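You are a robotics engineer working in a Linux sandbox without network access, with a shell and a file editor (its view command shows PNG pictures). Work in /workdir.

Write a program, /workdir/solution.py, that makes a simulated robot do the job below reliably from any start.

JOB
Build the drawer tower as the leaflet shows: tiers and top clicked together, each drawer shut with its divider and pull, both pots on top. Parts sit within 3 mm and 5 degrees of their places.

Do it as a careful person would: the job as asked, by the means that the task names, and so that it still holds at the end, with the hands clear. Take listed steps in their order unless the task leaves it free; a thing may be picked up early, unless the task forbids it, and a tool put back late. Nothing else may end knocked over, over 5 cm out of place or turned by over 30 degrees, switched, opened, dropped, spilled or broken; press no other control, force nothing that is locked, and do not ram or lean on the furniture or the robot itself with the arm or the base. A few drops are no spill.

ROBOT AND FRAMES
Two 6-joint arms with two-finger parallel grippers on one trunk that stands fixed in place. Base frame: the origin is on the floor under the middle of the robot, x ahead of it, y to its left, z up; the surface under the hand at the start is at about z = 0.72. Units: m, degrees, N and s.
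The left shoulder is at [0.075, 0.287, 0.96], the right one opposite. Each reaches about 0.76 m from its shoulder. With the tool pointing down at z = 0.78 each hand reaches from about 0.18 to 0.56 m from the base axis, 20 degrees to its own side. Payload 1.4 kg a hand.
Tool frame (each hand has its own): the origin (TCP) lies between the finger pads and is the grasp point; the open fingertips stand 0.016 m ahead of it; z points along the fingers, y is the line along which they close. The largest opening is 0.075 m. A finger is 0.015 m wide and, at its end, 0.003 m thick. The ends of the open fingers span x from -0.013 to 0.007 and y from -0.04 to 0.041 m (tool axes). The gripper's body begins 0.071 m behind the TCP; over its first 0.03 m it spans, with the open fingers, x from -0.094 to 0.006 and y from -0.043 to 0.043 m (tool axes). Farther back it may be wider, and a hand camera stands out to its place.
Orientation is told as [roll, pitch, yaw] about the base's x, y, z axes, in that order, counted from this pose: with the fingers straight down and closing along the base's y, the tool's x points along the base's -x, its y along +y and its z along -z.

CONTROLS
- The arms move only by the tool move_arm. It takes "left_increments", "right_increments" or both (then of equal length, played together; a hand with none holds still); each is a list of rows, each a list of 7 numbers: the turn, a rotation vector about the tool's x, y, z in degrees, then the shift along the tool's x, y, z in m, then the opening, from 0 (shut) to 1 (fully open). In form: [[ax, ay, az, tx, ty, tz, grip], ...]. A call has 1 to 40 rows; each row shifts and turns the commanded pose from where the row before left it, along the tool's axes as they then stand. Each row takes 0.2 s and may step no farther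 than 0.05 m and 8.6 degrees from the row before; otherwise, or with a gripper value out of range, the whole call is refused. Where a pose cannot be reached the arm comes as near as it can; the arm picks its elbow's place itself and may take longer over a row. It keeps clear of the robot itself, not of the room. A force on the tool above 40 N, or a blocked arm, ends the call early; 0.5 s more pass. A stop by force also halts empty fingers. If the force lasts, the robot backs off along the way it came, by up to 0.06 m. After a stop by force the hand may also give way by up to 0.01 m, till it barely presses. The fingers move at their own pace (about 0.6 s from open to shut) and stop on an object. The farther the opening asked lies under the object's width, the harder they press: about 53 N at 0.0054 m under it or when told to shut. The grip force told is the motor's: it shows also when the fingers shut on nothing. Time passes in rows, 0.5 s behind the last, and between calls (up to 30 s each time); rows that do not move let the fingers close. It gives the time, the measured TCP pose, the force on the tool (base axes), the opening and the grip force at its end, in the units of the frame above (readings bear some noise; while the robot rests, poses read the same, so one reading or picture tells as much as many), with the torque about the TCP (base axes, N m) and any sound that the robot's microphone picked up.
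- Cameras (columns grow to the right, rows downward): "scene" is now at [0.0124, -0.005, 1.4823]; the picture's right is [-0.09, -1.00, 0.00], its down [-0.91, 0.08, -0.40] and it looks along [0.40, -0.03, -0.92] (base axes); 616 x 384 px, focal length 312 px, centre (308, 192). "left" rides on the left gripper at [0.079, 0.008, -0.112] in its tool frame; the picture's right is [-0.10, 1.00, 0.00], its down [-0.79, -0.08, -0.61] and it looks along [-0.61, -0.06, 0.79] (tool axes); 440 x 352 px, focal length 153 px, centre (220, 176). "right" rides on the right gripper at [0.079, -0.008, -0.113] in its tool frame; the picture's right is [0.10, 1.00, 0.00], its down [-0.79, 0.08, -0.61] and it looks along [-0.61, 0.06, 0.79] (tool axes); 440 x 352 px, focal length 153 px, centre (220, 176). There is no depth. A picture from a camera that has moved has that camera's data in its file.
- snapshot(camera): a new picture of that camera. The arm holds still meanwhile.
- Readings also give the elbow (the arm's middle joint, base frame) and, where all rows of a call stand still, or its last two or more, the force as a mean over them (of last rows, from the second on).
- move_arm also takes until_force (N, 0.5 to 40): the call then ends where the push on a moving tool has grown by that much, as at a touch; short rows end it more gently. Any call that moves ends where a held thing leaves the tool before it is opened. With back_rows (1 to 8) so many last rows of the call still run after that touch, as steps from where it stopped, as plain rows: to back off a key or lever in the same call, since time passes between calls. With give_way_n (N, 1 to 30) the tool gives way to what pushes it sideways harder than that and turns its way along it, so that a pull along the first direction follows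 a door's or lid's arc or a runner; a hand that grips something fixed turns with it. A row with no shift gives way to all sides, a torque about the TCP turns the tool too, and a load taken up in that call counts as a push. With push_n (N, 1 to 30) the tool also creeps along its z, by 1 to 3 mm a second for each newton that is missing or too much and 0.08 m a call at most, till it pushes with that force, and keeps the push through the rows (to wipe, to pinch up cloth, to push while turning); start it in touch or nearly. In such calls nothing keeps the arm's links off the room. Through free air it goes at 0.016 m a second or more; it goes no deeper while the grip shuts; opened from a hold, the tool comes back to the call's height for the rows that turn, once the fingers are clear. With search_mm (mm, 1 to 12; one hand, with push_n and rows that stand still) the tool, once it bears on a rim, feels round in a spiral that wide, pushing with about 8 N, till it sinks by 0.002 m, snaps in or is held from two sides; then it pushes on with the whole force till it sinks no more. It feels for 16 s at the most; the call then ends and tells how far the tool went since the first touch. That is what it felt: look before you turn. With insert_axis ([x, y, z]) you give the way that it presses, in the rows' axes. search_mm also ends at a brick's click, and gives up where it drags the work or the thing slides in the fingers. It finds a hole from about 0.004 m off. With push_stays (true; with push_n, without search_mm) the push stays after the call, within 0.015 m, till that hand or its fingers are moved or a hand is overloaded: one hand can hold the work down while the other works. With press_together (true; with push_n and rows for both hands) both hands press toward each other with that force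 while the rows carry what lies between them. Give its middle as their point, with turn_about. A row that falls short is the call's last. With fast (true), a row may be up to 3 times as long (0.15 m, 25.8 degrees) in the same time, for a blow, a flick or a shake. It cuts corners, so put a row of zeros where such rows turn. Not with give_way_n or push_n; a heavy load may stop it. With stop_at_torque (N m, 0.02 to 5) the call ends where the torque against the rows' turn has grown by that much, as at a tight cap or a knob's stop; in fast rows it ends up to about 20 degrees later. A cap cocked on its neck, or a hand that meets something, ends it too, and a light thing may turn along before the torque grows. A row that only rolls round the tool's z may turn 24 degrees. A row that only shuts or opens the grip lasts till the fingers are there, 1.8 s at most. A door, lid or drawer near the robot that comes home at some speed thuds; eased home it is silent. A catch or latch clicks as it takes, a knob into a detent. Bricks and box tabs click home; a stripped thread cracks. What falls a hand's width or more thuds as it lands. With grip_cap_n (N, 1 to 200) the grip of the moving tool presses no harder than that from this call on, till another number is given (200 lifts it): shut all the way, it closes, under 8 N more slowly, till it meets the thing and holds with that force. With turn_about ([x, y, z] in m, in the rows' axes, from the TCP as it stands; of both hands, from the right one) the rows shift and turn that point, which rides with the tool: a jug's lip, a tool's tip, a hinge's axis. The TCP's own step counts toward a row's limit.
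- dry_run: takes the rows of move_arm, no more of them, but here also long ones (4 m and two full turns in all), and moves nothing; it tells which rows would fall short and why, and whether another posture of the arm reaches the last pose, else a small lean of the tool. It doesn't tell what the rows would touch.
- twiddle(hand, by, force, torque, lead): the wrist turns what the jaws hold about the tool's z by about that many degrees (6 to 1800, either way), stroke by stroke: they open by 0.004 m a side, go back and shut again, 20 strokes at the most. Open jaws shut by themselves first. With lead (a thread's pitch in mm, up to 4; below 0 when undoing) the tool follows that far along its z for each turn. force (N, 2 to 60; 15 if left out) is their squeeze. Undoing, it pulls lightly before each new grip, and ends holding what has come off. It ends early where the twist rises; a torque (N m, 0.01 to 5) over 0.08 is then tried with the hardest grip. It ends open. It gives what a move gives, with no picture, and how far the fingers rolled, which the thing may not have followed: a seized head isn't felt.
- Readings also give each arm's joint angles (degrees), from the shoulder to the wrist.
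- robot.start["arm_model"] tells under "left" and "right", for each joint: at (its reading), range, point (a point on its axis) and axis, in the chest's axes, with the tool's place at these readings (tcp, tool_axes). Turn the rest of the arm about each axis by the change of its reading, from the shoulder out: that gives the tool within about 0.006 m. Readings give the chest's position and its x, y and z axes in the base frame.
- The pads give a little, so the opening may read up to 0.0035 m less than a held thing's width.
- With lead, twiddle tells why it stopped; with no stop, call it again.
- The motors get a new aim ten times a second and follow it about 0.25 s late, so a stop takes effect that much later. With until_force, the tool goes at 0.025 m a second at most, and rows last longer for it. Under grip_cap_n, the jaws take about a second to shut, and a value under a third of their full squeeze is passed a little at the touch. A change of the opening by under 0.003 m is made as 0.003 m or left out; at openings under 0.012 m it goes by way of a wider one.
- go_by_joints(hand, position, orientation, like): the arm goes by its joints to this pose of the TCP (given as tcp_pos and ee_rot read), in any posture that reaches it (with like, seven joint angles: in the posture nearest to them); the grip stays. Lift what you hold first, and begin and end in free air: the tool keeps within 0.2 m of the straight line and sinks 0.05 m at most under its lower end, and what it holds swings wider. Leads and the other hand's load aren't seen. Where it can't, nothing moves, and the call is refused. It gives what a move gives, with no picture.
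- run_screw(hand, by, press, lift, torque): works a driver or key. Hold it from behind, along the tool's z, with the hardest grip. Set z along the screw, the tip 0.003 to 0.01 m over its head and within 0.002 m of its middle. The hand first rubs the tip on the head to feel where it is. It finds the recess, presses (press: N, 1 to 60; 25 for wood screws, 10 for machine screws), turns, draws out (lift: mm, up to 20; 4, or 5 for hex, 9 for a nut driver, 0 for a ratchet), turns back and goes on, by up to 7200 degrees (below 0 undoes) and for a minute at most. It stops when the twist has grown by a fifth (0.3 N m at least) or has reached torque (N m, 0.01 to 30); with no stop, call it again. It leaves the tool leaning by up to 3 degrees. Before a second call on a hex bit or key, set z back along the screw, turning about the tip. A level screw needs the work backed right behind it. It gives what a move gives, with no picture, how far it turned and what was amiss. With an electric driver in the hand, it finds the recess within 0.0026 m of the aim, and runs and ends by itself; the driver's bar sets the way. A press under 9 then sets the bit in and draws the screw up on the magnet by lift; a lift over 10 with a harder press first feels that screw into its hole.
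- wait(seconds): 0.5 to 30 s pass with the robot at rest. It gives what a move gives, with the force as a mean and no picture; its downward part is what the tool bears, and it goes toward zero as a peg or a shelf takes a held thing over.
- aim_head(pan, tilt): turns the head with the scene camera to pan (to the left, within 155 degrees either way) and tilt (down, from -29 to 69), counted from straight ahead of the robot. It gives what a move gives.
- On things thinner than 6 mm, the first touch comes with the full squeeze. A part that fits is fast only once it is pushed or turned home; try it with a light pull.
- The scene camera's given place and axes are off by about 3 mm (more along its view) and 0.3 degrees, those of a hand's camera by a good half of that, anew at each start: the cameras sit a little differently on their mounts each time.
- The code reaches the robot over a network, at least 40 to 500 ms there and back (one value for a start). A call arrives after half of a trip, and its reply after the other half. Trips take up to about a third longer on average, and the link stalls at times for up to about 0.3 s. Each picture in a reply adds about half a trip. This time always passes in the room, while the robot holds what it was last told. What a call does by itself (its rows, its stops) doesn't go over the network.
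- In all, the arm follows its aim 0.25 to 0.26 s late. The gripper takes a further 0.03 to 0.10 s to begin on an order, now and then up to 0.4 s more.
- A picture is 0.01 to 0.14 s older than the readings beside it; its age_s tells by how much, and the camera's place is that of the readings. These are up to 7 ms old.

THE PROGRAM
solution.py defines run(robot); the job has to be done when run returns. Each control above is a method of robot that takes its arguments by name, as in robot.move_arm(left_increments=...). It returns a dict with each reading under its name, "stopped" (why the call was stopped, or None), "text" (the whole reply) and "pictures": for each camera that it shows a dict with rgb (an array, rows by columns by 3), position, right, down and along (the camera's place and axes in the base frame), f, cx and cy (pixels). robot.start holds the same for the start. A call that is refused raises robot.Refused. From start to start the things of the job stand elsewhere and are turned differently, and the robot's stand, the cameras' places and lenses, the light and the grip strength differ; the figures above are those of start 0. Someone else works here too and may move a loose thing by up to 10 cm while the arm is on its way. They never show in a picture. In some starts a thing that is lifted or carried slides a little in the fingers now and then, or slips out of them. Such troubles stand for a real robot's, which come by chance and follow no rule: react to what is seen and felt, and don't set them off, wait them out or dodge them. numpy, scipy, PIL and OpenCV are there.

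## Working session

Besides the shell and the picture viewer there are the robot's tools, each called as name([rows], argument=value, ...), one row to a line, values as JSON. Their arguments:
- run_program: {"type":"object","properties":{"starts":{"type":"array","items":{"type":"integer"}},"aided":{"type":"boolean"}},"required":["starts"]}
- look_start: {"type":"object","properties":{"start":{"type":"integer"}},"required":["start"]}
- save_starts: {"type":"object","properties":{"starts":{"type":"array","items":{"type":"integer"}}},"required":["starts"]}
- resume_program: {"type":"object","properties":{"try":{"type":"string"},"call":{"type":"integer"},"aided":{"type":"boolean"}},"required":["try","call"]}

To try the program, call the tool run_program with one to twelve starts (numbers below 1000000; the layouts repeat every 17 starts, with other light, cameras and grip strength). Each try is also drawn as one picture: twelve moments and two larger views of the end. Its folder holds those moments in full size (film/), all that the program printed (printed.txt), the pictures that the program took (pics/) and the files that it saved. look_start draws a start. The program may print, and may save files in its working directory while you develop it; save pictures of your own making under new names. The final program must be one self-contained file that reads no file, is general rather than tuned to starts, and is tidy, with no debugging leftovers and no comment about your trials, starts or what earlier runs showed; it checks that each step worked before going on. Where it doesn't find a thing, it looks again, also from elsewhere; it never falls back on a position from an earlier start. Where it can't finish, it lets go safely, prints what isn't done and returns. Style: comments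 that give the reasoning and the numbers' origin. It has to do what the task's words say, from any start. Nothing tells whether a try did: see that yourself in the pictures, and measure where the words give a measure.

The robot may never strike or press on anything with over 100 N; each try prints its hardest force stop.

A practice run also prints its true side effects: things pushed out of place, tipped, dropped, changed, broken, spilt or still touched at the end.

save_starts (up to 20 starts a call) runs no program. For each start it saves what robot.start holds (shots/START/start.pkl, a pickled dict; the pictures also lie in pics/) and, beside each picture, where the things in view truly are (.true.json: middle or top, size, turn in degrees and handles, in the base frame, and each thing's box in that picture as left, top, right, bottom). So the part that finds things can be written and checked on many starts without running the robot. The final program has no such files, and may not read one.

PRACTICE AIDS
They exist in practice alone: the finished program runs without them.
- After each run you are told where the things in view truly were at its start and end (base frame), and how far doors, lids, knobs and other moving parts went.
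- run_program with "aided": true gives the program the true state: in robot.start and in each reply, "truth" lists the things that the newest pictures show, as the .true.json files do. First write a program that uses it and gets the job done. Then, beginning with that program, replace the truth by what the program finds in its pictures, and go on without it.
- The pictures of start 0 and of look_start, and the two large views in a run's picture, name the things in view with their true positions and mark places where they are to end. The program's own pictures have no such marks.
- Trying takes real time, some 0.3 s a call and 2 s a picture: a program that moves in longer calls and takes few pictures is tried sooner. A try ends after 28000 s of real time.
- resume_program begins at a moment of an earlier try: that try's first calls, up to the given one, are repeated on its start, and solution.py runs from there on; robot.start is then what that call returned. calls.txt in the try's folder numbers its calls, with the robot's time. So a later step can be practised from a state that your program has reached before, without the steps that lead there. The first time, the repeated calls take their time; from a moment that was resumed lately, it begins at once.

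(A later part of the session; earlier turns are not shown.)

```bash
cd /workdir && cat src/50_bench.py
```

```text
# ---------------------------------------------------------------------------------------------
# The bench: what stands where.
# ---------------------------------------------------------------------------------------------

BOARD_HALF = np.array([0.175, 0.45])
FAIR_SCORE, FAIR_SUPPORT = 0.42, 0.62  # below these, a search or a fit has not met the thing itself
GOOD_SUPPORT = 0.7
SLIVER = 30  # border points; fewer make a single short edge, which a search would find somewhere in any picture
PAD_PLANE = pose(axes=turn((np.pi / 2, 0, 0)))


def standing(mm, degrees):
    """The deviations of something that stands flat."""
    return spread((mm, mm, 0.1), (0.05, 0.05, degrees))


def evidence_of(sets):
    return sum(edges.evidence() for edges in sets)


class Bench:
    def __init__(self, robot):
        self.robot, self.belief = robot, Belief()
        self.arms = [Arm(robot, self.belief, side) for side in ('left', 'right')]
        self.head = Frame(self.belief, camera_pose(robot.start['pictures']['scene']), spread((3, 3, 4), 0.3))
        self.tiers = [Thing(self.belief, colour + ' tier', TIER, colour) for colour in ('purple', 'pink', 'teal')]
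        self.drawers = [Thing(self.belief, 'drawer', DRAWER, 'grey') for _ in self.tiers]
        self.pulls = [Thing(self.belief, 'pull', PULL, 'yellow') for _ in self.tiers]
        self.dividers = [Thing(self.belief, 'divider', DIVIDER, 'blue') for _ in self.tiers]
        self.tray = Thing(self.belief, 'top tray', TRAY, 'purple')
        self.pot = Thing(self.belief, 'clip pot', POT, 'green')
        self.cup = Thing(self.belief, 'pen cup', CUP, 'orange')
        self.things = [*self.tiers, self.tray, *self.drawers, self.pot, self.cup, *self.dividers, *self.pulls]
        self.belief.set(self.belief.values)
        self.board, self.fixed, self.light = None, [(PLATE, np.eye(4), None)], {}

    def loose(self):
        return [thing for thing in self.things if thing.found and not thing.carrier and not thing.built]

    def obstacles(self, besides=()):
        return [thing.solid for thing in self.things if thing.found and thing not in besides] + self.fixed

    def view(self, picture, frame):
        """Until the board is found, the middle of the arms' reach is taken to be mostly board."""
        view = View(picture, frame, [solid for arm in self.arms for solid in arm.solids()])
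        pixels = np.mgrid[4:view.rgb.shape[1]:8, 4:view.rgb.shape[0]:8].reshape(2, -1).T
        points = view.on_level(pixels, BOARD_TOP)
        if self.board is None:
            pixels = pixels[(np.abs(points[:, :2] - (0.42, 0)) < (0.11, 0.35)).all(1)]
        else:
            pixels = pixels[self.off_board(points) < -0.01]
        free = view.first_hits(pixels, self.obstacles())[1] < 0
        self.light[frame] = view.light_on(pixels[free]) or self.light.get(frame, (np.float32(0), 50))
        view.sort_colours(*self.light[frame])
        return view

    def overview(self):
        return self.view(self.robot.snapshot(camera='scene')['pictures']['scene'], self.head)

    def close_view(self, arm):
        return self.view(arm.picture(), arm.camera)

    @staticmethod
    def plan_view(view, colour, z):
        """A grid of 4 mm cells over the table at height z, and the share of a colour in each."""
        x, y = np.meshgrid(np.arange(0.08, 0.80, 4 * MM), np.arange(-0.72, 0.72, 4 * MM), indexing='ij')
        points = np.dstack([x, y, np.full_like(x, z)])
        pixels = view.project(points)
        return points, lookup(view.share[colour], pixels) * view.inside(pixels, 0)

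    def find_board(self, view):
        """Its far edge and its ends are always in sight; the near edge may lie under the plate."""
        points, share = self.plan_view(view, 'board', BOARD_TOP)
        mask = cv2.morphologyEx((share > 0.5).astype(np.uint8), cv2.MORPH_OPEN, np.ones((3, 3)))
        _, labels, stats, _ = cv2.connectedComponentsWithStats(cv2.morphologyEx(mask, cv2.MORPH_CLOSE, np.ones((5, 5))))
        ahead = np.bincount(labels[np.abs(points[..., 1]) < 0.3], minlength=len(stats))
        cells = points[labels == 1 + ahead[1:].argmax()][:, :2]
        angle = np.radians((cv2.minAreaRect(cells.astype(np.float32))[2] + 45) % 90 - 45)
        R = turn((0, 0, angle))[:2, :2]
        low, high = np.percentile(cells @ R, (0.3, 99.7), axis=0)
        self.board = upright(*(R @ (high[0] - BOARD_HALF[0], (low[1] + high[1]) / 2)), BOARD_TOP, angle)
        self.fixed.append((LEAFLET, self.board, None))

    def off_board(self, points):
        return (np.abs(carry(inverse(self.board), points)[..., :2]) - BOARD_HALF).max(-1)

    def seeds(self, view, thing, beyond):
        """Spots, up to so far beyond the board, under blobs of the thing's colour that nothing else explains."""
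        shape = thing.shape
        points, share = self.plan_view(view, thing.colour, BOARD_TOP + shape.middle[2])
        outside = self.off_board(points)
        share[outside > -0.005] *= 1 - share[(outside > 0.01) & (outside < 0.08)].mean() ** 0.5  # the table may have that colour
        size = max(3, int(0.7 * (shape.high - shape.low)[:2].min() / (4 * MM)) | 1)
        level = cv2.blur(share.astype(np.float32), (size, size))
        chosen = (level > 0.3) & (outside < beyond)
        points, level = points[chosen], level[chosen]
        if len(points):
            solids = self.obstacles([thing])
            depth, owner, _ = view.first_hits(view.project(points), solids)
            explained = np.array([solid is LEAFLET or colour == thing.colour for solid, _, colour in solids] + [False])
            level[explained[owner] & (depth < np.linalg.norm(points - view.eye, axis=1) + 0.03)] = 0
        spots = []
        while len(points) and level.max() > 0 and len(spots) < 8:
            spots.append(points[level.argmax()])
            level[np.linalg.norm(points - spots[-1], axis=1) < 0.6 * shape.radius + 0.012] = 0
        return spots

    def perch(self, view, spot):
        """Where the line of sight to a spot meets a part, on which the thing seen there must then lie."""
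        solids = [thing.solid for thing in self.things if thing.found]
        (depth,), (owner,), _ = view.first_hits(view.project(spot[None]), solids)
        return view.eye + unit(spot - view.eye) * min(np.linalg.norm(spot - view.eye), depth if owner < len(solids) else np.inf)

    def match(self, view, thing, spot, radius):
        """The best score and pose of the thing standing near a spot, turned any way."""
        T = upright(*spot[:2], BOARD_TOP)
        stand_in = SimpleNamespace(shape=thing.shape, colour=thing.colour, pose=T)
        step = np.clip(3 * view.pixel_size(T[:3, 3]) / thing.shape.radius, 3 * DEG, 12 * DEG)
        turns = np.linspace(0, thing.shape.period, int(thing.shape.period / step) + 1, endpoint=False)
        score, guess = search(view, [stand_in], self.obstacles([thing]), T, radius, turns)
        return score, guess @ T

    def adopt(self, view, thing, T, whole):
        """Fits the thing from pose T, and from the same turned half round, since most parts look much
        alike that way. Keeps the best fit if the picture bears out that share of the whole thing."""
        before, believed, results = self.belief.snapshot(), thing.pose, []
        for half_turns, reach in itertools.product(range(2 if thing.shape.period > np.pi else 1), (3, 6)):
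            thing.put(T @ upright(0, 0, 0, half_turns * np.pi), standing(5, 6 if thing.shape.period > DEG else 0.1))
            for edges in fit([view], [thing], self.obstacles, reach):
                fair = min(edges.support(), edges.inner_support()) > FAIR_SUPPORT and edges.border.sum() > 8 \
                    and edges.hits().sum() > whole * len(Edges(view, thing, thing.pose, []))
                as_before = thing.found and alongside(thing.pose, believed, 15, 15)
                results.append((edges.evidence() + as_before * thing.lead, half_turns, fair, self.belief.snapshot()))
            self.belief.restore(before)
        evidence, half_turns, fair, snapshot = max(results, key=first_of, default=(0, 0, False, None))
        if fair:
            self.belief.restore(snapshot)
            thing.found = True
            thing.lead = evidence - max((result[0] for result in results if result[1] != half_turns), default=evidence)
        return fair

    def survey(self, view, things, beyond=0.02):
        """Looks for these things anywhere in a picture. Returns those that it met."""
        met = []
        for colour in dict.fromkeys(thing.colour for thing in things):
            wanted = [thing for thing in things if thing.colour == colour]
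            kinds = {thing.shape: thing for thing in wanted}.values()
            matches = [(*self.match(view, kind, spot, 0.4 * kind.shape.radius + 0.008), kind.shape)
                       for kind in kinds for spot in self.seeds(view, kind, beyond)]
            for score, T, shape in sorted(matches, key=lambda match: -match[0]):
                thing = next((thing for thing in wanted if thing.shape is shape and thing not in met), None)
                if thing and score > FAIR_SCORE and view.inside(view.project(T[:3, 3]), 25) and not self.taken(thing, T, 0.45) \
                        and self.adopt(view, thing, T, 0.65):
                    met.append(thing)
        return met

    def locate(self, thing, sightings, spot):
        """Finds how a part lies from several views, each with its camera's pose; the first shows it over
        a spot. The cameras have moved on since, so this is worked out in a belief of its own."""
        scratch, shape, others = Belief(), thing.shape, self.obstacles([thing])
        double, views = Thing(scratch, thing.name, shape, thing.colour), [view for view, _ in sightings]
        for view, T in sightings:
            view.frame = Frame(scratch, T, spread(0.7, 0.2))
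        scratch.set(scratch.values)
        before, results = scratch.snapshot(), []
        middles = spot + np.linspace(0, 0.08, 1500)[:, None] * unit(views[0].eye - spot)  # it may lie on something
        guesses = tumble([Patch(view, thing.colour, others, self.off_board) for view in views], shape, middles)
        for T in guesses + [self.match(view, thing, spot, 0.4 * shape.radius + 0.008)[1] for view in views[1:]]:
            scratch.restore(before)
            double.put(T, spread(5, 10))
            sets = fit(views, [double], lambda _: others, 6)
            hits, T = np.concatenate([np.zeros(0), *(edges.hits()[edges.border] for edges in sets)]), double.pose
            if shape in (PULL, DIVIDER) and T[2, 2] < 0:  # these are the same upside down
                T = T @ turned_about(shape.middle, np.array([0, np.pi, 0]))
            stands = tilt_of(T) < 6 * DEG and abs(T[2, 3] - BOARD_TOP) < 4 * MM  # the likeliest way to lie
            if not self.taken(thing, T, 0.15):
                results.append(((1 + 0.1 * stands) * evidence_of(sets), hits.sum() / max(len(hits), 60), stands, T))
        _, support, stands, T = max(results, key=first_of, default=(0, 0, False, None))
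        if support > GOOD_SUPPORT:
            if stands:
                thing.put(upright(*T[:2, 3], BOARD_TOP, yaw_of(T)), standing(3, 3))
            else:  # a cup is counted as turned so that its grasps across x are level
                thing.put(T @ upright(0, 0, 0, np.arctan2(T[2, 0], -T[2, 1]) * (shape is CUP)), spread(1.5, 2))
            thing.found, thing.lead = True, 0.0

    def turn_over_if_closed(self, view, pot):
        """From the side a pot looks the same either way up; only its open end shows inner edges.
        Tells whether the view shows it the other way round than it was believed to be."""
        poses, evidence = (pot.pose, pot.pose @ turned_about(pot.shape.middle, np.pi * X)), []
        for T in poses:
            edges = Edges(view, SimpleNamespace(shape=pot.shape, colour=pot.colour, pose=T), T, self.obstacles([pot]))
            edges.measure(1.5)
            evidence.append(edges.evidence())
        wrong = evidence[1] > evidence[0] + 8
        if wrong:
            pot.put(poses[1], spread(1.5, 2))
        return wrong

    def taken(self, thing, T, share):
        """Whether a part of the same colour is known to be in that place, to within a share of their size."""
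        middle = carry(T, thing.shape.middle)
        return any(np.linalg.norm(carry(other.pose, other.shape.middle) - middle) < share * (thing.shape.radius + other.shape.radius)
                   for other in self.things if other.found and other is not thing and other.colour == thing.colour)

    def align(self, view, things):
        """Fits things that are uncertain as one body. Returns the Edges of those that the picture bears out."""
        lead, guesses, sets = things[0], {}, {}
        # A held part can only slide between the pads, a standing one only on the board.
        pivot = lead.carrier.pose @ PAD_PLANE if isinstance(lead.carrier, Hand) else lead.pose
        doubt = lead.doubt(view.frame)
        shift, twist, pixel = doubt[:3].max(), np.linalg.norm(doubt[3:] * pivot[:3, 2]), view.pixel_size(pivot[:3, 3])
        if shift + twist * lead.shape.radius > 1.5 * pixel:
            steps = min(int(3 * twist * lead.shape.radius / (2 * pixel)), 10)
            turns = np.linspace(-3, 3, 2 * steps + 1) * twist * (steps > 0)
            others = self.obstacles(things[:3])
            guesses = {lead: search(view, things[:3], others, pivot, 3.5 * shift + pixel, turns, 0.06)[1]}
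        before = self.belief.snapshot()
        while things:
            sets = {edges.thing: edges for edges in fit([view], things, self.obstacles, 4 if guesses else 3, guesses)}
            weak = sorted((edges.support(), i) for i, edges in enumerate(map(sets.get, things)) if edges)
            if not weak or weak[0][0] > GOOD_SUPPORT:
                break
            self.belief.restore(before)
            things = things[:weak[0][1]] + things[weak[0][1] + 1:]
        if things and (not guesses or sum(edges.border.sum() for edges in sets.values()) >= SLIVER):
            return sets
        self.belief.restore(before)
        return {}

    def track(self, view, things):
        """Like align; but unless they fit very well, also tries whether they have slipped or been pushed,
        or whether the arm stands farther from its model than it mostly does."""
        before, body = self.belief.snapshot(), things[0].body()
        sets = self.align(view, things)
        if sets and all(edges.hits().mean() > 0.8 for edges in sets.values()):
            return sets
        unmoved = self.belief.snapshot()
        self.belief.restore(before)
        if body.carrier:
            across = np.abs(body.local[1, :3])
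            body.loosen(spread((3, 3, 5), 5) * np.r_[1 - across, across])
        else:
            body.loosen(standing(5, 3))
            if view.frame.carrier:
                view.frame.carrier.unsettle()
        shifted = self.align(view, things)
        if evidence_of(shifted.values()) > 1.15 * evidence_of(sets.values()) + 5:
            return shifted
        self.belief.restore(unmoved)
        return sets

    def observe(self, view, wanted=(), besides=()):
        """Fits the big parts near by, which tell where the camera is, and then the wanted things.
        Returns the Edges of those that the picture bears out."""
        def in_sight(thing):
            middle = carry(thing.pose, thing.shape.middle)
            return view.inside(view.project(middle), 0) and 0 < view.local(middle)[2] and view.pixel_size(middle) < 3.5 * MM

        bodies = {}
        for thing in wanted:
            bodies.setdefault(thing.body(), []).append(thing)
        marks = [thing for thing in self.marks() if in_sight(thing) and thing.body() not in [*bodies, *besides]]
        marks.sort(key=lambda thing: np.linalg.norm(thing.pose[:3, 3] - view.eye))
        sets = self.align(view, marks[:4]) if marks else {}
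        for things in bodies.values():
            sets.update(self.track(view, things))
        return sets

    def marks(self):
        """The big parts that stand still and are not covered up, the highest first."""
        covered = [thing.carrier for thing in (*self.tiers, self.tray) if thing.carrier]
        marks = [thing for thing in (*self.tiers, self.tray) if thing.found and (thing.built or not thing.carrier)]
        marks += [thing for thing in self.drawers if thing.found and (thing.built or not thing.carrier) and thing.carrier not in covered]
        return sorted(marks, key=lambda thing: -thing.pose[2, 3] - 0.02 * (thing.shape is not DRAWER))

    def tower(self):
        return [thing for thing in self.marks() if thing.built]

    def moved_things(self, view, things):
        """Those of the things in whose place the picture shows bare board."""
        moved_away = []
        for thing in things:
            pixels = view.project(carry(thing.pose, (thing.shape.outline + thing.shape.middle / 5) / 1.2))
            owner = view.first_hits(pixels, [thing.solid] + self.obstacles([thing]))[1]
            shown = pixels[(owner == 0) & view.inside(pixels)]
            if len(shown) > 0.5 * len(pixels) and lookup(view.share['board'], shown).mean() > 0.55:
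                moved_away.append(thing)
        return moved_away
```

```bash
cd /workdir && cat src/60_planner.py
```

```text
# ---------------------------------------------------------------------------------------------
# Planning: grasps, free places and routes.
# ---------------------------------------------------------------------------------------------

TIP = 0.016  # from the TCP to the fingertips
X, Y, Z = np.eye(3)
SIGHT = unit(np.array([-0.079, 0, 0.112]))  # from a hand's camera to its TCP
LEANS = np.radians([0, 15, -15, 30, -30, 42, -42])
SKEWS = np.radians([(0, 0), (0, 14), (0, -14), (14, 0), (-14, 0), (0, 26), (0, -26), (24, 0), (-24, 0), (33, 0), (-33, 0)])
FINGER_SKIN = {side: FINGERS[side].skin(5 * MM) for side in (-1, 1)}
WRIST_SKIN = np.vstack([circle(0.06 * np.cos(a), -0.166 + 0.06 * np.sin(a), 18, x=-0.044)  # a ball round its two last axes
                        for a in np.radians([-20, 0, 20, 40])])
BODY_SKIN = np.vstack([PALM.skin(20 * MM), STALK.skin(15 * MM), WRIST_SKIN])
WAYS_UP = sorted(itertools.product([0 * Z, *circle(0.025, 0, 8), *circle(0.06, 0, 8), *circle(0.12, 0, 8)], np.radians([0, 12, 24, 36])),
                 key=lambda way: np.linalg.norm(way[0]) + 0.15 * way[1])

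# A grasp tells the tool's pose in the part's frame, and how much deeper the fingertips then feel for the board.
Grasp = namedtuple('Grasp', 'pose width opening cost feel', defaults=[0.0])
Move = namedtuple('Move', 'arm grasp goal skew')


def gripper_skin(opening):
    return np.vstack([FINGER_SKIN[side] + Y * side * opening / 2 for side in (-1, 1)] + [BODY_SKIN])


def admits(shape, grasp, along):
    """Whether the gripper keeps off the part, open, and also nearly shut and 2 mm off along the pads."""
    nearly_shut = carry(grasp.pose, gripper_skin(grasp.width + 2 * MM))
    return shape.distance(carry(grasp.pose, gripper_skin(grasp.opening))).min() > 1.9 * MM \
        and all(shape.distance(nearly_shut + error * MM * along).min() > 0.5 * MM for error in (-2, 2))


def pinches(shape, top, along, width, depth, spots=(0,), leans=LEANS, gaps=(8,), cost=0.0):
    """Grasps from above (sizes in mm) of a wall that runs through the point top. The tool may lean
    only within the wall's plane, or the pads would not lie flat."""
    grasps = []
    for spot, lean, gap, x in itertools.product(spots, leans, gaps, (along, -along)):
        R = turn(lean * np.cross(x, Z)) @ np.c_[x, np.cross(x, Z), -Z]
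        tool = pose((top + spot * along - (depth - 6 * np.sin(abs(lean))) * Z) * MM - TIP * R[:, 2], R)
        shallow = max(0, 0.57 + (R @ SIGHT)[2]) / 0.2  # a camera that hangs low sees a seat edge on
        penalty = cost + (lean / (35 * DEG)) ** 2 + shallow ** 2 + (max(gaps) - gap) / 4
        grasps.append(Grasp(tool, width * MM, (width + 2 * gap) * MM, penalty))
    return [grasp for grasp in grasps if admits(shape, grasp, along)]


def all_round(shape, middle, closing, width, beyond):
    """Grasps of a fallen part from any side, the fingertips so far beyond a middle (sizes in mm).
    The nearer one is to a grasp from above, the better the part can be stood up with it."""
    grasps = []
    for angle, y in itertools.product(np.arange(0, 360, 10) * DEG, (closing, -closing)):
        z = turn(angle * closing) @ np.roll(closing, 1)
        tool = pose((middle + beyond * z) * MM - TIP * z, np.c_[np.cross(y, z), y, z])
        grasps.append(Grasp(tool, width * MM, (width + 14) * MM, 2 + np.arccos(-z[2]) / (10 * DEG)))
    return [grasp for grasp in grasps if admits(shape, grasp, grasp.pose[:3, 0])]


def flat_pinches():
    """Grasps of a divider that lies flat: across its long edges, and best near one end, with the
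    fingers' broad side outward. That leaves room for the other hand."""
    grasps = []
    for (spot, cost), end, face, lean, short in itertools.product(((32, 6), (38, 7), (8, 20), (-8, 20)), (1, -1), (1, -1), LEANS[:3], (2, 6)):
        R = turn(lean * Z) @ np.c_[-end * X, end * face * Z, face * Y]
        tool = pose(np.array([end * spot, -face * short, 15]) * MM - TIP * R[:, 2], R)
        grasps.append(Grasp(tool, 30 * MM, 42 * MM, cost + short / 4 + abs(lean) / (10 * DEG), (short + 5) * MM))
    return grasps


def set_down(shape, grasp):
    """How a part is let go, counted from standing. If the hand would have to lean too far to stand it
    up, it is let go tipped and falls onto its base or a side; with a finger under it, it is laid flat."""
    lean = np.arccos(np.clip(-grasp.pose[2, 2], -1, 1))
    if lean < 46 * DEG:
        return np.eye(4)
    R = turn((lean - 35 * DEG * (not grasp.feel)) * unit(np.cross(Z, grasp.pose[:3, 2])))
    return pose(np.r_[-R[:2] @ shape.middle, -(shape.outline @ R[2]).min()], R)


def skewed(grasp, skew):
    """A grasp with the pads tipped or twisted against the part's faces; the squeeze takes the part along."""
    (tip, twist), pad = skew, carry(grasp.pose, 0.6 * TIP * Z)
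    return grasp._replace(pose=turned_about(pad, tip * grasp.pose[:3, 0] + twist * Z) @ grasp.pose,
                          opening=min(grasp.opening + 0.015 * abs(tip) + 0.02 * abs(twist), FULL_OPENING))


def all_grasps():
    sides = (-1, 1)
    return {
        TIER: [g for s in sides for g in pinches(TIER, (s * 47.5, 0, 44), Y, 9, 25, (-12, 5, 22), gaps=(8, 5))]
        + pinches(TIER, (0, 59.75, 44), X, 4.5, 22, (-10, 10), gaps=(8, 5), cost=0.5),
        TRAY: [g for s in sides for g in pinches(TRAY, (s * 50.5, 0, 21), Y, 3, 10, (s * 8, s * 24), gaps=(7, 5))
               + pinches(TRAY, (0, s * 60.5, 21), X, 3, 10, (s * 16, s * 24), gaps=(7, 5), cost=0.3)],
        DRAWER: pinches(DRAWER, (0, -57.9, 35), X, 3, 11, (-19, 19), gaps=(7, 5))
        + pinches(DRAWER, (0, -57.9, 35), X, 3, 20, (-22, 22), gaps=(7, 5))
        + pinches(DRAWER, (0, 57.9, 35), X, 3, 20, (-8, 8), gaps=(7, 5))
        + [g for s in sides for g in pinches(DRAWER, (s * 40.9, 0, 35), Y, 3, 16, (-10, -24, 32), gaps=(7, 5))],
        PULL: pinches(PULL, (0, 0, 19), X, 24, 15, gaps=(7, 5)) + pinches(PULL, (0, -8.5, 19), Y, 16, 15, gaps=(7, 5))
        + pinches(PULL, (0, 7, 19), Y, 30, 15, gaps=(7, 5)),
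        DIVIDER: pinches(DIVIDER, (0, 0, 30), X, 3, 13, (-8, 0, 8), gaps=(7,)),
        POT: [g for along in (X, Y) for g in pinches(POT, (0, 0, 34), along, 40, 18, gaps=(8, 5))],
        CUP: [g for angle in np.arange(0, 180, 22.5) * DEG
              for g in pinches(CUP, (0, 0, 60), turn(angle * Z) @ X, 44, 24, gaps=(8, 5))],
    }


def fallen_grasps():
    return {
        PULL: all_round(PULL, (0, 0, 9.75), Y, 24, 6) + all_round(PULL, (0, -8.5, 9.75), X, 16, 3),
        DIVIDER: flat_pinches(),
        POT: all_round(POT, (0, 0, 17), X, 40, 4) + all_round(POT, (0, 0, 17), Y, 40, 4),
        CUP: all_round(CUP, (0, 0, 30), X, 44, 8),
    }


def clearance(points, obstacles, enough=0.03):
    """The least distance of some points from the obstacles and the board, if it is less than enough."""
    least = min(enough, points[:, 2].min() - BOARD_TOP)
    for solid, T, _ in obstacles:
        local = carry(inverse(T), points)
        local = local[((local > solid.low - enough) & (local < solid.high + enough)).all(1)]
        if len(local):
            least = min(least, solid.distance(local).min())
    return least


def crowding(T, grasp, stages, obstacles):
    """Inf if the gripper would touch something at any stage of holding a part at pose T; else a small
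    cost. It may be open at all stages but those that tilt the part."""
    points = [carry(stage @ T @ grasp.pose, gripper_skin(opening)) for stage in stages
              for opening in (grasp.width, grasp.opening) if opening == grasp.width or tilt_of(stage) < DEG]
    room = clearance(np.vstack(points), obstacles)
    return max(0.0, 1 - room / (6 * MM)) if room > 1.5 * MM else np.inf


def posture_cost(arm, tools):
    """Inf out of reach; grows near the joints' limits and the trunk, as the elbow straightens (at 14
    degrees), and near postures that have just led to a setback."""
    angles, margin = arm.hand.solve(tools)
    room, elbow = arm.hand.trunk_room(angles), angles[:, 2]
    cost = (np.maximum([1.8 - margin / (10 * DEG), 1.5 - room / 0.012, 2.75 - elbow / (20 * DEG)], 0) ** 2).sum(0)
    cost += sum(1.5 * np.exp(-((angles - other) ** 2).sum(1) / (30 * DEG) ** 2) for other in arm.shunned)
    return np.where((margin > 5 * DEG) & (room > 1 * MM) & (elbow > 27 * DEG), cost, np.inf)


def skid(arm, tool):
    """How far the soft arm lets the fingertips skid aside for each mm that it aims below what they touch."""
    angles = arm.hand.solve([tool])[0][0]
    motion = arm.chain.forward(angles)[1][:3] @ arm.give(angles, 1, carry(tool, TIP * Z))
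    return motion / motion[2]


def rising(height):
    """The stages of a way straight up. A stage is a motion, in base axes, away from where a part stands."""
    return [pose(Z * height * share) for share in (0, 1 / 3, 2 / 3, 1)]


def on_board(thing):
    """A part that has fallen beside the board is planned for as if it lay as high as the others."""
    return lifted(thing.pose, max(0, BOARD_TOP - carry(thing.pose, thing.shape.outline)[:, 2].min()))


def taking(thing):
    return rising(thing.shape.high[2] / 2 + 0.02)


def above(thing, tool, gap):
    """The tool's pose, lifted until the fingertips are that far above the part."""
    top = carry(thing.pose, thing.shape.outline)[:, 2].max()
    return lifted(tool, top + gap - carry(tool, TIP * Z)[2])


def short_of(thing, tool, gap):
    """Where the way into a grasp begins: over a part that stands, and back along the fingers from one that is tilted."""
    return above(thing, tool, gap) if tilt_of(thing.pose) < 8 * DEG else tool @ pose(-(0.025 + gap) * Z)


PLAIN_LIFT = rising(0.04)


def grasp_costs(arm, poses, grasps, stages):
    """For each pose of a part and each grasp: the cost of the worst stage."""
    tools = (np.asarray(poses)[:, None] @ np.array([grasp.pose for grasp in grasps])).reshape(-1, 4, 4)
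    costs = np.full(len(tools), np.inf)
    wrists = tools[:, :3, 3] - 0.2 * tools[:, :3, 2]
    near = np.flatnonzero(np.linalg.norm(wrists - arm.chain.points[0], axis=1) < 0.6)
    costs[near] = 0
    for stage in stages:
        if len(near):
            costs[near] = np.maximum(costs[near], posture_cost(arm, stage @ tools[near]))
            near = near[np.isfinite(costs[near])]
    return costs.reshape(len(poses), -1) + [grasp.cost / 2 for grasp in grasps]


class Planner:
    def __init__(self, bench):
        self.bench, self.grasps, self.fallen_grasps = bench, all_grasps(), fallen_grasps()

    def holds(self, thing, T, grasps, stages, obstacles=None):
        """The costs of all the ways to hold a part at pose T, by (arm, index of the grasp)."""
        obstacles = obstacles or self.bench.obstacles([thing])
        crowded = functools.cache(lambda index: crowding(T, grasps[index], stages, obstacles))
        costs = {(arm, index): cost + crowded(index) for arm in self.bench.arms
                 for index, cost in enumerate(grasp_costs(arm, [T], grasps, stages)[0]) if np.isfinite(cost)}
        return {way: cost for way, cost in costs.items() if np.isfinite(cost)}

    def room_map(self, besides, reserved=()):
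        """Returns a function that tells how far points on the board are from all that stands there."""
        corner, cell = np.array([0.0, -0.8]), 4 * MM
        free = np.ones((200, 400), np.uint8)
        for solid, T, _ in [*self.bench.obstacles(besides), *reserved]:
            if solid is not PLATE:
                outline = (carry(T, np.vstack(solid.lumps))[:, :2] - corner) / cell
                cv2.fillConvexPoly(free, cv2.convexHull(outline[:, ::-1].round().astype(np.int32)), 0)
        room = cv2.distanceTransform(free, cv2.DIST_L2, 5) * cell
        return lambda points: lookup(room, (points[..., 1::-1] - corner[::-1]) / cell)

    def free_poses(self, thing, reserved=(), pitch=0.025):
        """Poses on the board where the part would stand clear of everything, with a cost for tight ones."""
        shape, board = thing.shape, self.bench.board
        half = (shape.high - shape.low)[:2] / 2
        footprint = np.array([(x, y, 0) for x in np.linspace(-1, 1, 7) for y in np.linspace(-1, 1, 7)]) * np.r_[half, 0]
        spots = itertools.product(*(np.arange(-size, size, pitch) for size in BOARD_HALF))
        turns = np.arange(16) * 22.5 * DEG
        poses = np.array([board @ upright(x, y, 0) for x, y in spots])[:, None] @ [upright(0, 0, 0, a) for a in turns]
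        poses = poses.reshape(-1, 4, 4)
        points = footprint @ poses[:, :3, :3].swapaxes(1, 2) + poses[:, None, :3, 3]
        room = self.room_map([thing], reserved)(points).min(1)
        # It may overhang a little, but not stand where the plate hides it.
        good = (room > 0.012) & (self.bench.off_board(points).max(1) < 0.25 * half.min()) & (poses[:, 0, 3] > 0.235)
        return poses[good], np.maximum(1 - room[good] / 0.03, 0)

    def grasps_of(self, thing):
        """If the part is held, the grasp as it now is comes first."""
        held = [arm.grasp._replace(pose=inverse(thing.local)) for arm in self.bench.arms if arm.held is thing]
        return held + self.grasps[thing.shape] + self.fallen_grasps.get(thing.shape, []) * bool(thing.fallen)

    def approaches(self, thing):
        """The part's grasps at each skew. A big part that was twisted would sweep its neighbours aside."""
        for skew in SKEWS:
            if thing.shape in (PULL, POT) or not skew[1]:
                yield skew, [skewed(grasp, skew) for grasp in self.grasps_of(thing)]

    def ways_to_take(self, thing, obstacles=None):
        """The costs of the ways to get hold of a part, and the least skew that allows any."""
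        for arm in self.bench.arms:
            if arm.held is thing:
                return {(arm, 0): 0.0}, SKEWS[0]
        for skew, grasps in self.approaches(thing):
            ways = self.holds(thing, on_board(thing), grasps, taking(thing), obstacles)
            if thing.fallen:
                ways = {(arm, index): cost for (arm, index), cost in ways.items()
                        if arm.hand.solve([short_of(thing, thing.pose @ grasps[index].pose, 0.02)])[1][0] > 2 * DEG}
            if ways:
                return ways, skew
        return {}, SKEWS[0]

    def in_the_way(self, thing, staying):
        """One of the fewest loose neighbours without which the part could be taken, or None."""
        movable = [other for other in self.bench.loose() if other is not thing and other not in staying
                   and other.shape is not DIVIDER and distances(other.pose, thing.pose) < 0.35]
        options, obstacles, T = [], self.bench.obstacles([thing, *movable]), on_board(thing)
        for skew, grasps in self.approaches(thing):
            for (_, index), cost in self.holds(thing, T, grasps, taking(thing), obstacles).items():
                met = [other for other in movable if np.isinf(crowding(T, grasps[index], taking(thing), [other.solid]))]
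                options.append((cost + 4 * len(met) + 6 * np.linalg.norm(skew), met))
        met = min(options, key=first_of, default=(0, []))[1]
        return max(met, key=lambda other: len(self.ways_to_take(other)[0]), default=None)

    def plan(self, thing, goals, tower, reserved=()):
        """The next move toward one of the goals, each a pose with its stages: straight there, or else to
        a free place where a better grasp can be had. Without goals, just to a free place, from which
        it can be taken again once the tower stands."""
        grasps = self.grasps_of(thing)
        starts, skew = self.ways_to_take(thing)
        ends = {}
        for goal, stages in goals:
            for (arm, index), cost in self.holds(thing, goal, grasps, stages).items():
                if thing.shape is PULL:  # it rides 2.5 mm on the wall before it drops, with 2 mm to spare along it
                    cost += min((skid(arm, goal @ grasps[index].pose) @ goal[:3, 0] / 0.4) ** 2, 4)
                if cost < ends.get((arm, index), (np.inf,))[0]:
                    ends[arm, index] = cost, goal
        best = min(((starts[way] + 2 * cost, Move(way[0], grasps[way[1]], goal, skew))
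                    for way, (cost, goal) in ends.items() if way in starts), key=first_of, default=(np.inf, None))
        detour = 20 if thing.shape is DIVIDER else 3  # out of its holder, a divider only just stands
        least = detour + 2 * min((cost for cost, _ in ends.values()), default=0)
        if not starts or (goals and not ends) or best[0] < least + min(starts.values()):
            return best[1]

        poses, costs = self.free_poses(thing, [tower, *reserved])
        if not len(poses):
            return best[1]
        costs = costs + 2 * np.linalg.norm(poses[:, :3, 3] - thing.pose[:3, 3], axis=1)
        nearest = np.min([np.linalg.norm(poses[:, :2, 3] - arm.chain.points[0, :2], axis=1) for arm in self.bench.arms], 0)
        costs += 10 * np.maximum(nearest - 0.38, 0)
        chosen = np.random.default_rng(0).permutation(len(poses))[:500]
        poses, costs = poses[chosen], costs[chosen]
        laid = [grasp._replace(pose=set_down(thing.shape, grasp) @ grasp.pose) for grasp in grasps]

        def leg(ways):
            cheapest = sorted(ways, key=ways.get)[:14]
            return cheapest, np.hstack([ways[arm, index] + grasp_costs(arm, poses, [laid[index]], PLAIN_LIFT[::3])
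                                        for arm, index in cheapest])

        def roomiest(T, ways, costs):
            least = np.inf, None
            for k in np.argsort(costs):
                if costs[k] < least[0]:
                    least = min(least, (costs[k] + crowding(T, laid[ways[k][1]], PLAIN_LIFT, obstacles), ways[k]), key=first_of)
            return least

        first, down = leg(starts)
        second, up = leg({way: 2 * cost for way, (cost, _) in ends.items()}) if goals else ([], np.zeros((len(poses), 1)))
        obstacles = self.bench.obstacles([thing]) + [tower] * (not goals)
        bounds = detour + costs + down.min(1) + up.min(1)
        for i in np.argsort(bounds)[:200]:
            if bounds[i] < best[0]:
                cost, way = roomiest(poses[i], first, down[i])
                total = detour + costs[i] + cost + (roomiest(poses[i], second, up[i])[0] if goals and way else 0)
                if total < best[0]:
                    grasp = grasps[way[1]]
                    best = total, Move(way[0], grasp, poses[i] @ set_down(thing.shape, grasp), skew)
        return best[1]

    def meeting(self, giver):
        """How the other hand can take the divider over, with the pose in the air at which they meet; or None.
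        With their narrow sides facing, the robot lets its hands come to 3 cm from each other."""
        taker = next(arm for arm in self.bench.arms if arm is not giver)
        held, obstacles = self.grasps_of(giver.held)[0], self.bench.obstacles([giver.held])
        grasps = [grasp for grasp in self.grasps[DIVIDER] if grasp.pose[0, 0] * held.pose[0, 3] > 0.99 * abs(held.pose[0, 3])
                  and abs(grasp.pose[0, 3] - held.pose[0, 3]) > 0.03]
        if not grasps:
            return None
        poses = [pose((x, y, z), turn(yaw * Z) @ turn(roll * X)) for x, y, z, yaw, roll in itertools.product(
            (0.3, 0.38), (-0.08, 0, 0.08), (0.9, 0.97), np.arange(24) * 15 * DEG, np.radians([-60, -45, -30, 30, 45, 60]))]
        costs = grasp_costs(giver, poses, [held], PLAIN_LIFT[:1]) + grasp_costs(taker, poses, grasps, PLAIN_LIFT[::3])
        for i, k in zip(*np.unravel_index(np.argsort(costs, None), costs.shape)):
            if np.isfinite(costs[i, k]) and all(clearance(carry(poses[i] @ grasp.pose, gripper_skin(grasp.opening)), obstacles) > 0.025
                                                for grasp in (held, grasps[k])):
                return Move(taker, grasps[k], poses[i], SKEWS[0])
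        return None

    def route(self, arm, goal):
        """Angles from where the arm is to the goal's angles, rising no higher than it must; or None."""
        points = gripper_skin(arm.reading('gripper_width'))
        if arm.held:
            points = np.vstack([points, carry(arm.held.local, arm.held.shape.outline)])
        riders = [thing for thing in self.bench.things if thing.rides_on(arm.hand)]
        obstacles = self.bench.obstacles(riders)
        for other in self.bench.arms:
            obstacles = obstacles + (other.solids() if other is not arm else [])
        ends = np.array([arm.hand.angles, goal])
        tools = arm.hand.poses(ends)
        room = np.array([clearance(carry(T, points), obstacles) for T in tools])
        trunk_room = arm.hand.trunk_room(ends)

        def clear(a, b, widening):
            """Next to its ends a route can't have more room than they have; from there it widens to 2 cm."""
            steps = np.linspace(a, b, int(np.abs(b - a).max() / (2 * DEG)) + 2)
            for T, gap in zip(arm.hand.poses(steps), arm.hand.trunk_room(steps)):
                gained = widening * distances(tools, T) - 2 * MM
                if gap < min(0.012, *(trunk_room + gained)) or clearance(carry(T, points), obstacles) < min(0.02, *(room + gained)):
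                    return False
            return True

        @functools.cache
        def way_up(k, height, widening):
            """Straight up from an end if that can be; else aslant, or leaning to reach farther."""
            T = lifted(tools[k], max(0, height - tools[k][2, 3]))
            across = np.cross(unit(np.r_[T[:2, 3] - arm.chain.points[0, :2], 0]), Z)
            angles, margin = arm.hand.solve([moved(T, np.r_[shift, lean * across]) for shift, lean in WAYS_UP], ends[k])
            return next((up for up in angles[(margin > 2 * DEG) & (angles[:, 2] > 24 * DEG)][:20]
                         if clear(ends[k], up, widening)), None)

        # Loose parts may have been moved, so all but short ways lead over the tallest of them.
        low = min(T[2, 3] for T in tools)
        if np.linalg.norm((tools[0] - tools[1])[:2, 3]) > 0.04:
            low = max(low, *(T[2, 3] - carry(T, points)[:, 2].min() + BOARD_TOP + CUP.high[2] + 0.02 for T in tools))
        middle = arm.hand.solve([pose((0.32, arm.chain.points[0, 1] * 0.7, 0.99), FINGERS_DOWN)])[0][0]
        for widening, via, height in itertools.product((0.1, 0), ([], [middle]), np.arange(low, max(1.03, low + 0.01), 0.03)):
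            path = [way_up(0, height, widening), *via, way_up(1, height, widening)]
            if all(angles is not None for angles in path) and all(clear(a, b, widening) for a, b in zip(path, path[1:])):
                path = [ends[0], *path, goal]
                return [b for a, b in zip(path, path[1:]) if np.abs(b - a).max() > 1e-3] or [goal]
        return None

    def viewpoints(self, arm, target, distance, face=None):
        """Angles, with their costs, from which the hand's camera sees a point well from above, and
        a face with this normal not edge on."""
        sight = unit(turn(14 * DEG * Y) @ arm.mount[:3, 2])  # a little beyond the fingertips
        tools = []
        for yaw, lean, pitch in itertools.product(np.arange(0, 360, 30) * DEG, (0, 20 * DEG), (0, 20 * DEG, 35 * DEG)):
            outward = unit(np.r_[target[:2] - arm.chain.points[0, :2], 0])
            R = turn(pitch * np.cross(outward, Z)) @ turn(yaw * Z) @ FINGERS_DOWN @ turn(lean * Y)
            tools.append(pose(target - R @ (sight * distance + arm.mount[:3, 3]), R))
        tools = np.array(tools)
        sights = tools[:, :3, :3] @ sight
        costs = posture_cost(arm, tools) + 3 * (1 + sights[:, 2])
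        if face is not None:
            costs += 10 * np.maximum(0.45 - np.abs(sights @ face), 0)
        points, obstacles = gripper_skin(arm.opening), self.bench.obstacles()
        order = [i for i in np.argsort(costs) if np.isfinite(costs[i]) and clearance(carry(tools[i], points), obstacles) > 0.02]
        return [(costs[i], angles) for i, angles in zip(order, arm.hand.solve(tools[order])[0])] if order else []
```

```bash
cd /workdir && cat src/70_handling.py
```

```text
# ---------------------------------------------------------------------------------------------
# Handling: looking, taking and putting down.
# ---------------------------------------------------------------------------------------------

class Setback(Exception):
    """A step did not go as planned; it is taken up again from what is then seen."""


def angles_for(arm, tool):
    angles, margin = arm.hand.solve([tool])
    if margin[0] < 0:
        raise Setback('out of reach')
    return angles[0]


class Handling:
    def __init__(self, robot):
        self.bench = Bench(robot)
        self.planner = Planner(self.bench)
        self.parked = set()

    def travel(self, arm, angles, opening=None, wary=False):
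        """Only one arm is over the board at a time."""
        for other in self.bench.arms:
            if other is not arm:
                self.park(other)
        self.parked.discard(arm)
        arm.bound_for = angles
        self.go(arm, angles, opening, wary)

    def go(self, arm, angles, opening=None, wary=False):
        """If wary, it looks out before it comes down. Where the robot stops short of its own trunk,
        nothing has been touched, and another way is tried."""
        for _ in range(3):
            arm.regain_step()
            path, barred = self.planner.route(arm, angles), len(arm.hand.barred)
            if path is None:
                raise Setback('there is no free way')
            arm.opening = arm.opening if opening is None else opening
            if wary and len(path) > 1:
                arrived = arm.follow(path[:-1]) and self.look_out(arm) and arm.follow(path[-1:])
            else:
                arrived = arm.follow(path)
            self.check_grip(arm)
            if arrived:
                return
            if len(arm.hand.barred) == barred:
                break
        raise Setback('the arm was stopped on its way')

    def look_out(self, arm):
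        """Makes sure that no part tall enough to be hit has left its place."""
        tall = [thing for thing in self.bench.loose() if thing.shape not in (PULL, DIVIDER)]
        for thing in self.bench.moved_things(self.bench.close_view(arm), tall):
            thing.forget()
            raise Setback(f'the {thing.name} has been moved')
        return True

    def travel_to(self, arm, tool, opening=None, wary=False):
        self.travel(arm, angles_for(arm, tool), opening, wary)

    def park(self, arm):
        """Beside the board and high up, where the arm hides nothing from the head's camera."""
        if arm not in self.parked:
            place = pose((0.25, np.copysign(0.42, arm.chain.points[0, 1]), 1.0), FINGERS_DOWN)
            self.go(arm, arm.hand.solve([place])[0][0])
            self.parked.add(arm)

    def park_both(self):
        for arm in sorted(self.bench.arms, key=lambda arm: -arm.hand.pose[2, 3]):
            self.park(arm)

    def slide(self, arm, *tools, **options):
        path = arm.line(*tools)
        arrived = path is not None and arm.follow(path, **options)
        self.check_grip(arm)
        if not arrived:
            raise Setback('a straight move fell short')

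    def settle(self, arm, tool, within, tries=3):
        """Each move ends about 0.6 mm off by chance, and more after a long one, so correct and read again."""
        for _ in range(tries):
            miss = motion_to(tool, arm.hand.pose)
            if np.linalg.norm(miss[:3]) + 0.03 * np.linalg.norm(miss[3:]) < within:
                break
            self.slide(arm, tool)

    def press(self, arm, angles, force):
        """Presses straight down at the fingertips, which touch at these angles."""
        tip = carry(arm.hand.poses(angles), TIP * Z)
        if not arm.follow([angles], pace=0.008, free=False, extra=[arm.give(angles, force, tip)]):
            raise Setback('the press was stopped')
        arm.in_step &= force < 24  # from about 28 N on, the robot shifts its commanded pose without a word

    def look(self, arm, wanted=()):
        return self.bench.observe(self.bench.close_view(arm), wanted)

    def views_of(self, target, count, distance=0.2, face=None):
        """Takes a hand's camera to unlike places from which it sees a point; yields the arm each time."""
        options = [(cost, arm, angles) for arm in self.bench.arms if not arm.held
                   for cost, angles in self.planner.viewpoints(arm, target, distance, face)]
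        return self.visit(options, count)

    def visit(self, options, count):
        visited = []
        while options and len(visited) < count:
            costs = [cost + 0.5 * (arm in self.parked) - 1.5 * min((np.linalg.norm(angles - other) for other in visited), default=0)
                     for cost, arm, angles in options]
            _, arm, angles = options.pop(int(np.argmin(costs)))
            visited.append(angles)
            self.travel(arm, angles)
            yield arm

    def take_stock(self):
        bench = self.bench
        self.park_both()
        if bench.board is None:
            view = bench.overview()
            bench.find_board(view)
            bench.survey(view, bench.things)
        for arm in bench.arms:
            self.calibrate(arm)
        self.find_missing()
        bench.fixed += [(HOLDER, divider.pose, 'wood') for divider in bench.dividers if divider.found]

    def calibrate(self, arm):
        """Pictures of the big parts from unlike postures tell how the arm's readings are off."""
        marks = self.bench.marks()
        marks.sort(key=lambda thing: np.linalg.norm(thing.pose[:2, 3] - (0.4, arm.chain.points[0, 1] / 2)))
        options = [(cost, arm, angles) for mark in marks[:4]
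                   for cost, angles in self.planner.viewpoints(arm, mark.pose[:3, 3], 0.26)]
        good = 0
        for _ in self.visit(options, 6):
            good += bool(self.look(arm))
            if good == 3:
                break

    def find_missing(self):
        """Looks for the parts whose place is not known: with the head's camera, then with the hands'."""
        bench = self.bench

        def missing():
            return [thing for thing in bench.things if not thing.found]

        if missing():
            self.park_both()
            view = bench.overview()
            bench.survey(view, [thing for thing in missing() if thing.losses < 2], 0.12)  # from afar, a fallen part may seem to stand
            self.find_fallen(view, missing())
        for x, y in itertools.product((-0.11, 0.09), (-0.3, -0.1, 0.1, 0.3)):
            for arm in self.views_of(carry(bench.board, np.array([x, y, 0])), 1, 0.28) if missing() else ():
                view = bench.close_view(arm)
                bench.observe(view)
                bench.survey(view, missing(), 0.12)
                self.find_fallen(view, missing())
        for thing in missing():
            thing.forget()

    def find_fallen(self, view, things):
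        """Looks from three sides at the blobs of their colours that a view shows."""
        bench, eye = self.bench, view.frame.pose
        leads = {thing: [bench.perch(view, spot) for spot in bench.seeds(view, thing, 0.12)[:2]]
                 for thing in things if thing.losses > 1}
        for thing, spots in leads.items():
            while spots and not thing.found:
                spot, sightings = spots.pop(0), [(view, eye)]
                for face in (X, Y, Z):
                    for arm in self.views_of(spot, 1, 0.19 + 1.5 * thing.shape.radius, face):
                        close_view = bench.close_view(arm)
                        bench.observe(close_view)
                        sightings.append((close_view, arm.camera.pose))
                if len(sightings) > 2:
                    bench.locate(thing, sightings, spot)

    def check_stock(self):
        for thing in self.bench.moved_things(self.bench.overview(), self.bench.loose()):
            thing.forget()
        self.find_missing()

    def examine(self, arm, thing):
        """Finds a loose part anew in a picture from close by."""
        view = self.bench.close_view(arm)
        seen = self.recognise(view, thing)
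        if seen and thing.shape in (POT, CUP) and thing.losses > 1 and self.bench.turn_over_if_closed(view, thing):
            raise Setback(f'the {thing.name} lies the other way round')
        return seen

    def recognise(self, view, thing):
        bench = self.bench
        if thing.fallen:
            return thing in bench.observe(view, [thing])
        if thing.examined and thing in bench.observe(view, [thing]):
            return True
        if not thing.examined:
            bench.observe(view, besides=[thing])
        score, T = bench.match(view, thing, thing.pose[:3, 3], 0.012)
        thing.examined = (score > 0.7 * FAIR_SCORE and bench.adopt(view, thing, T, 0.3)) or bool(bench.survey(view, [thing], 0.12))
        return thing.examined

    def inspect(self, thing):
        face = thing.pose[:3, 1] if thing.shape is DIVIDER else None
        if not any(self.examine(arm, thing) for arm in self.views_of(carry(thing.pose, thing.shape.middle), 2, face=face)):
            thing.forget()
            raise Setback(f'the {thing.name} is not in its place')

    def take(self, thing, choose):
        """Picks a loose part up, by the move that choose() gives (if any) once the part has been seen closely."""
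        if isinstance(thing.carrier, Hand):
            return choose()
        # A pull is too small for the head's camera to tell its turn; the hand that takes a divider sees it edge on.
        if thing.shape in (PULL, DIVIDER) and not thing.examined and not thing.fallen:
            self.inspect(thing)
        for _ in range(4):
            move = choose()
            if move is None:
                return None
            arm, approach, believed = move.arm, skewed(move.grasp, move.skew), thing.pose
            self.travel_to(arm, short_of(thing, thing.pose @ approach.pose, 0.02), approach.opening, wary=True)
            if not self.examine(arm, thing):
                self.inspect(thing)
                continue
            thing.turn_nearest_to(believed)
            if alongside(thing.pose, believed, 8, 8):
                try:
                    tool = self.grasp(arm, thing, move.grasp, move.skew)
                except Setback:
                    thing.forget(upset=True)
                    raise
                self.slide(arm, lifted(tool, 0.03))
                return move
        raise Setback(f'the {thing.name} was elsewhere each time')

    def grasp(self, arm, thing, grasp, skew):
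        """Gets hold of the part. Returns the tool's pose at which it did."""
        approach = skewed(grasp, skew)
        tool = thing.pose @ approach.pose
        self.slide(arm, short_of(thing, tool, 0.005), tool)
        self.settle(arm, tool, 1.5 * MM)
        if grasp.feel:
            self.slide(arm, tool @ pose(grasp.feel * Z), pace=0.003, free=False)
        error = motion_to(inverse(arm.hand.pose) @ thing.pose @ approach.pose, np.eye(4))
        if skew.any():  # a hard grip would jam the part against the board or in its holder
            arm.grip(0.0, grip_cap_n=6)
            arm.follow(arm.line(lifted(tool, 0.015)) or [], pace=0.005, free=False)
        if not -4.5 * MM < arm.grip(0.0, grip_cap_n=200) - grasp.width < 2 * MM or arm.reading('gripper_width') < 1 * MM:
            arm.grip(approach.opening)
            raise Setback(f'the fingers missed the {thing.name}')
        # The pads square the part up and centre it; within their plane it stays as it stood.
        across = np.abs(grasp.pose[:3, 1])
        thing.put(arm.hand.pose @ moved(np.eye(4), error * (1, 0, 1, 0, 1, 0)) @ inverse(grasp.pose),
                  spread(0.6, 0.6) + spread(4, 4) * np.r_[1 - across, across] * np.linalg.norm(skew), arm.hand,
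                  remembered=np.r_[1 - across, across])
        arm.held, arm.grasp = thing, grasp
        return tool

    def hand_over(self, giver, move):
        thing, (taker, grasp, T, skew) = giver.held, move
        self.travel_to(giver, T @ inverse(thing.local))
        self.watch(giver)
        self.parked.discard(taker)
        taker.bound_for = angles_for(taker, short_of(thing, thing.pose @ grasp.pose, 0.03))
        self.go(taker, taker.bound_for, grasp.opening)
        self.look(taker, [thing])
        self.grasp(taker, thing, grasp, skew)
        self.release(giver)
        self.withdraw(giver, giver.hand.pose @ pose(-0.05 * Z))
        self.park(giver)
        self.watch(taker)

    def release(self, arm):
        arm.grip(arm.grasp.opening)
        arm.held = None

    def watch(self, arm, others=()):
        """Looks at the held part, and at other things. Returns those that the picture bears out."""
        seen = self.look(arm, [arm.held, *others])
        self.check_grip(arm)
        return seen

    def check_grip(self, arm):
        thing = arm.held
        if thing and arm.reading('gripper_width') < arm.grasp.width / 3:
            arm.held = None
            thing.forget(upset=True)
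            raise Setback(f'the {thing.name} has slipped out')

    def withdraw(self, arm, tool):
        """Straight toward a pose, as far as the arm reaches."""
        way = motion_to(tool, arm.hand.pose)
        lines = (arm.line(moved(arm.hand.pose, share * way)) for share in (1, 0.7, 0.45, 0.2))
        arm.follow(next((line for line in lines if line), []), pace=0.02)

    def back_off(self, arm):
        """Up out of whatever the hand has got into."""
        if arm.hand.pose[2, 3] < 0.96:
            self.withdraw(arm, lifted(arm.hand.pose, 0.06))
        arm.regain_step()

    def put_down(self, arm, goal):
        thing = arm.held
        self.travel_to(arm, lifted(goal, 0.025) @ inverse(thing.local), wary=True)
        self.watch(arm)
        tool = goal @ inverse(thing.local)
        self.slide(arm, lifted(tool, 0.006))
        self.slide(arm, lifted(tool, -0.002), free=False)
        self.watch(arm)
        T = thing.pose
        if (thing.shape.outline @ (T - goal)[2, :3] + (T - goal)[2, 3]).max() > 9 * MM:  # half the height of a pull
            raise Setback(f'something has been put where the {thing.name} was to go')
        self.release(arm)
        thing.put(upright(*T[:2, 3], BOARD_TOP, yaw_of(T)), standing(1.5, 1.5), remembered=(1, 1, 0, 0, 0, 1))
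        self.withdraw(arm, above(thing, arm.hand.pose, 0.02))
        if tilt_of(goal) > DEG:
            thing.forget(upset=True)
            self.find_missing()
        elif not self.examine(arm, thing):
            self.inspect(thing)
        if thing.fallen or not thing.found:
            raise Setback(f'the {thing.name} does not stand yet')
```

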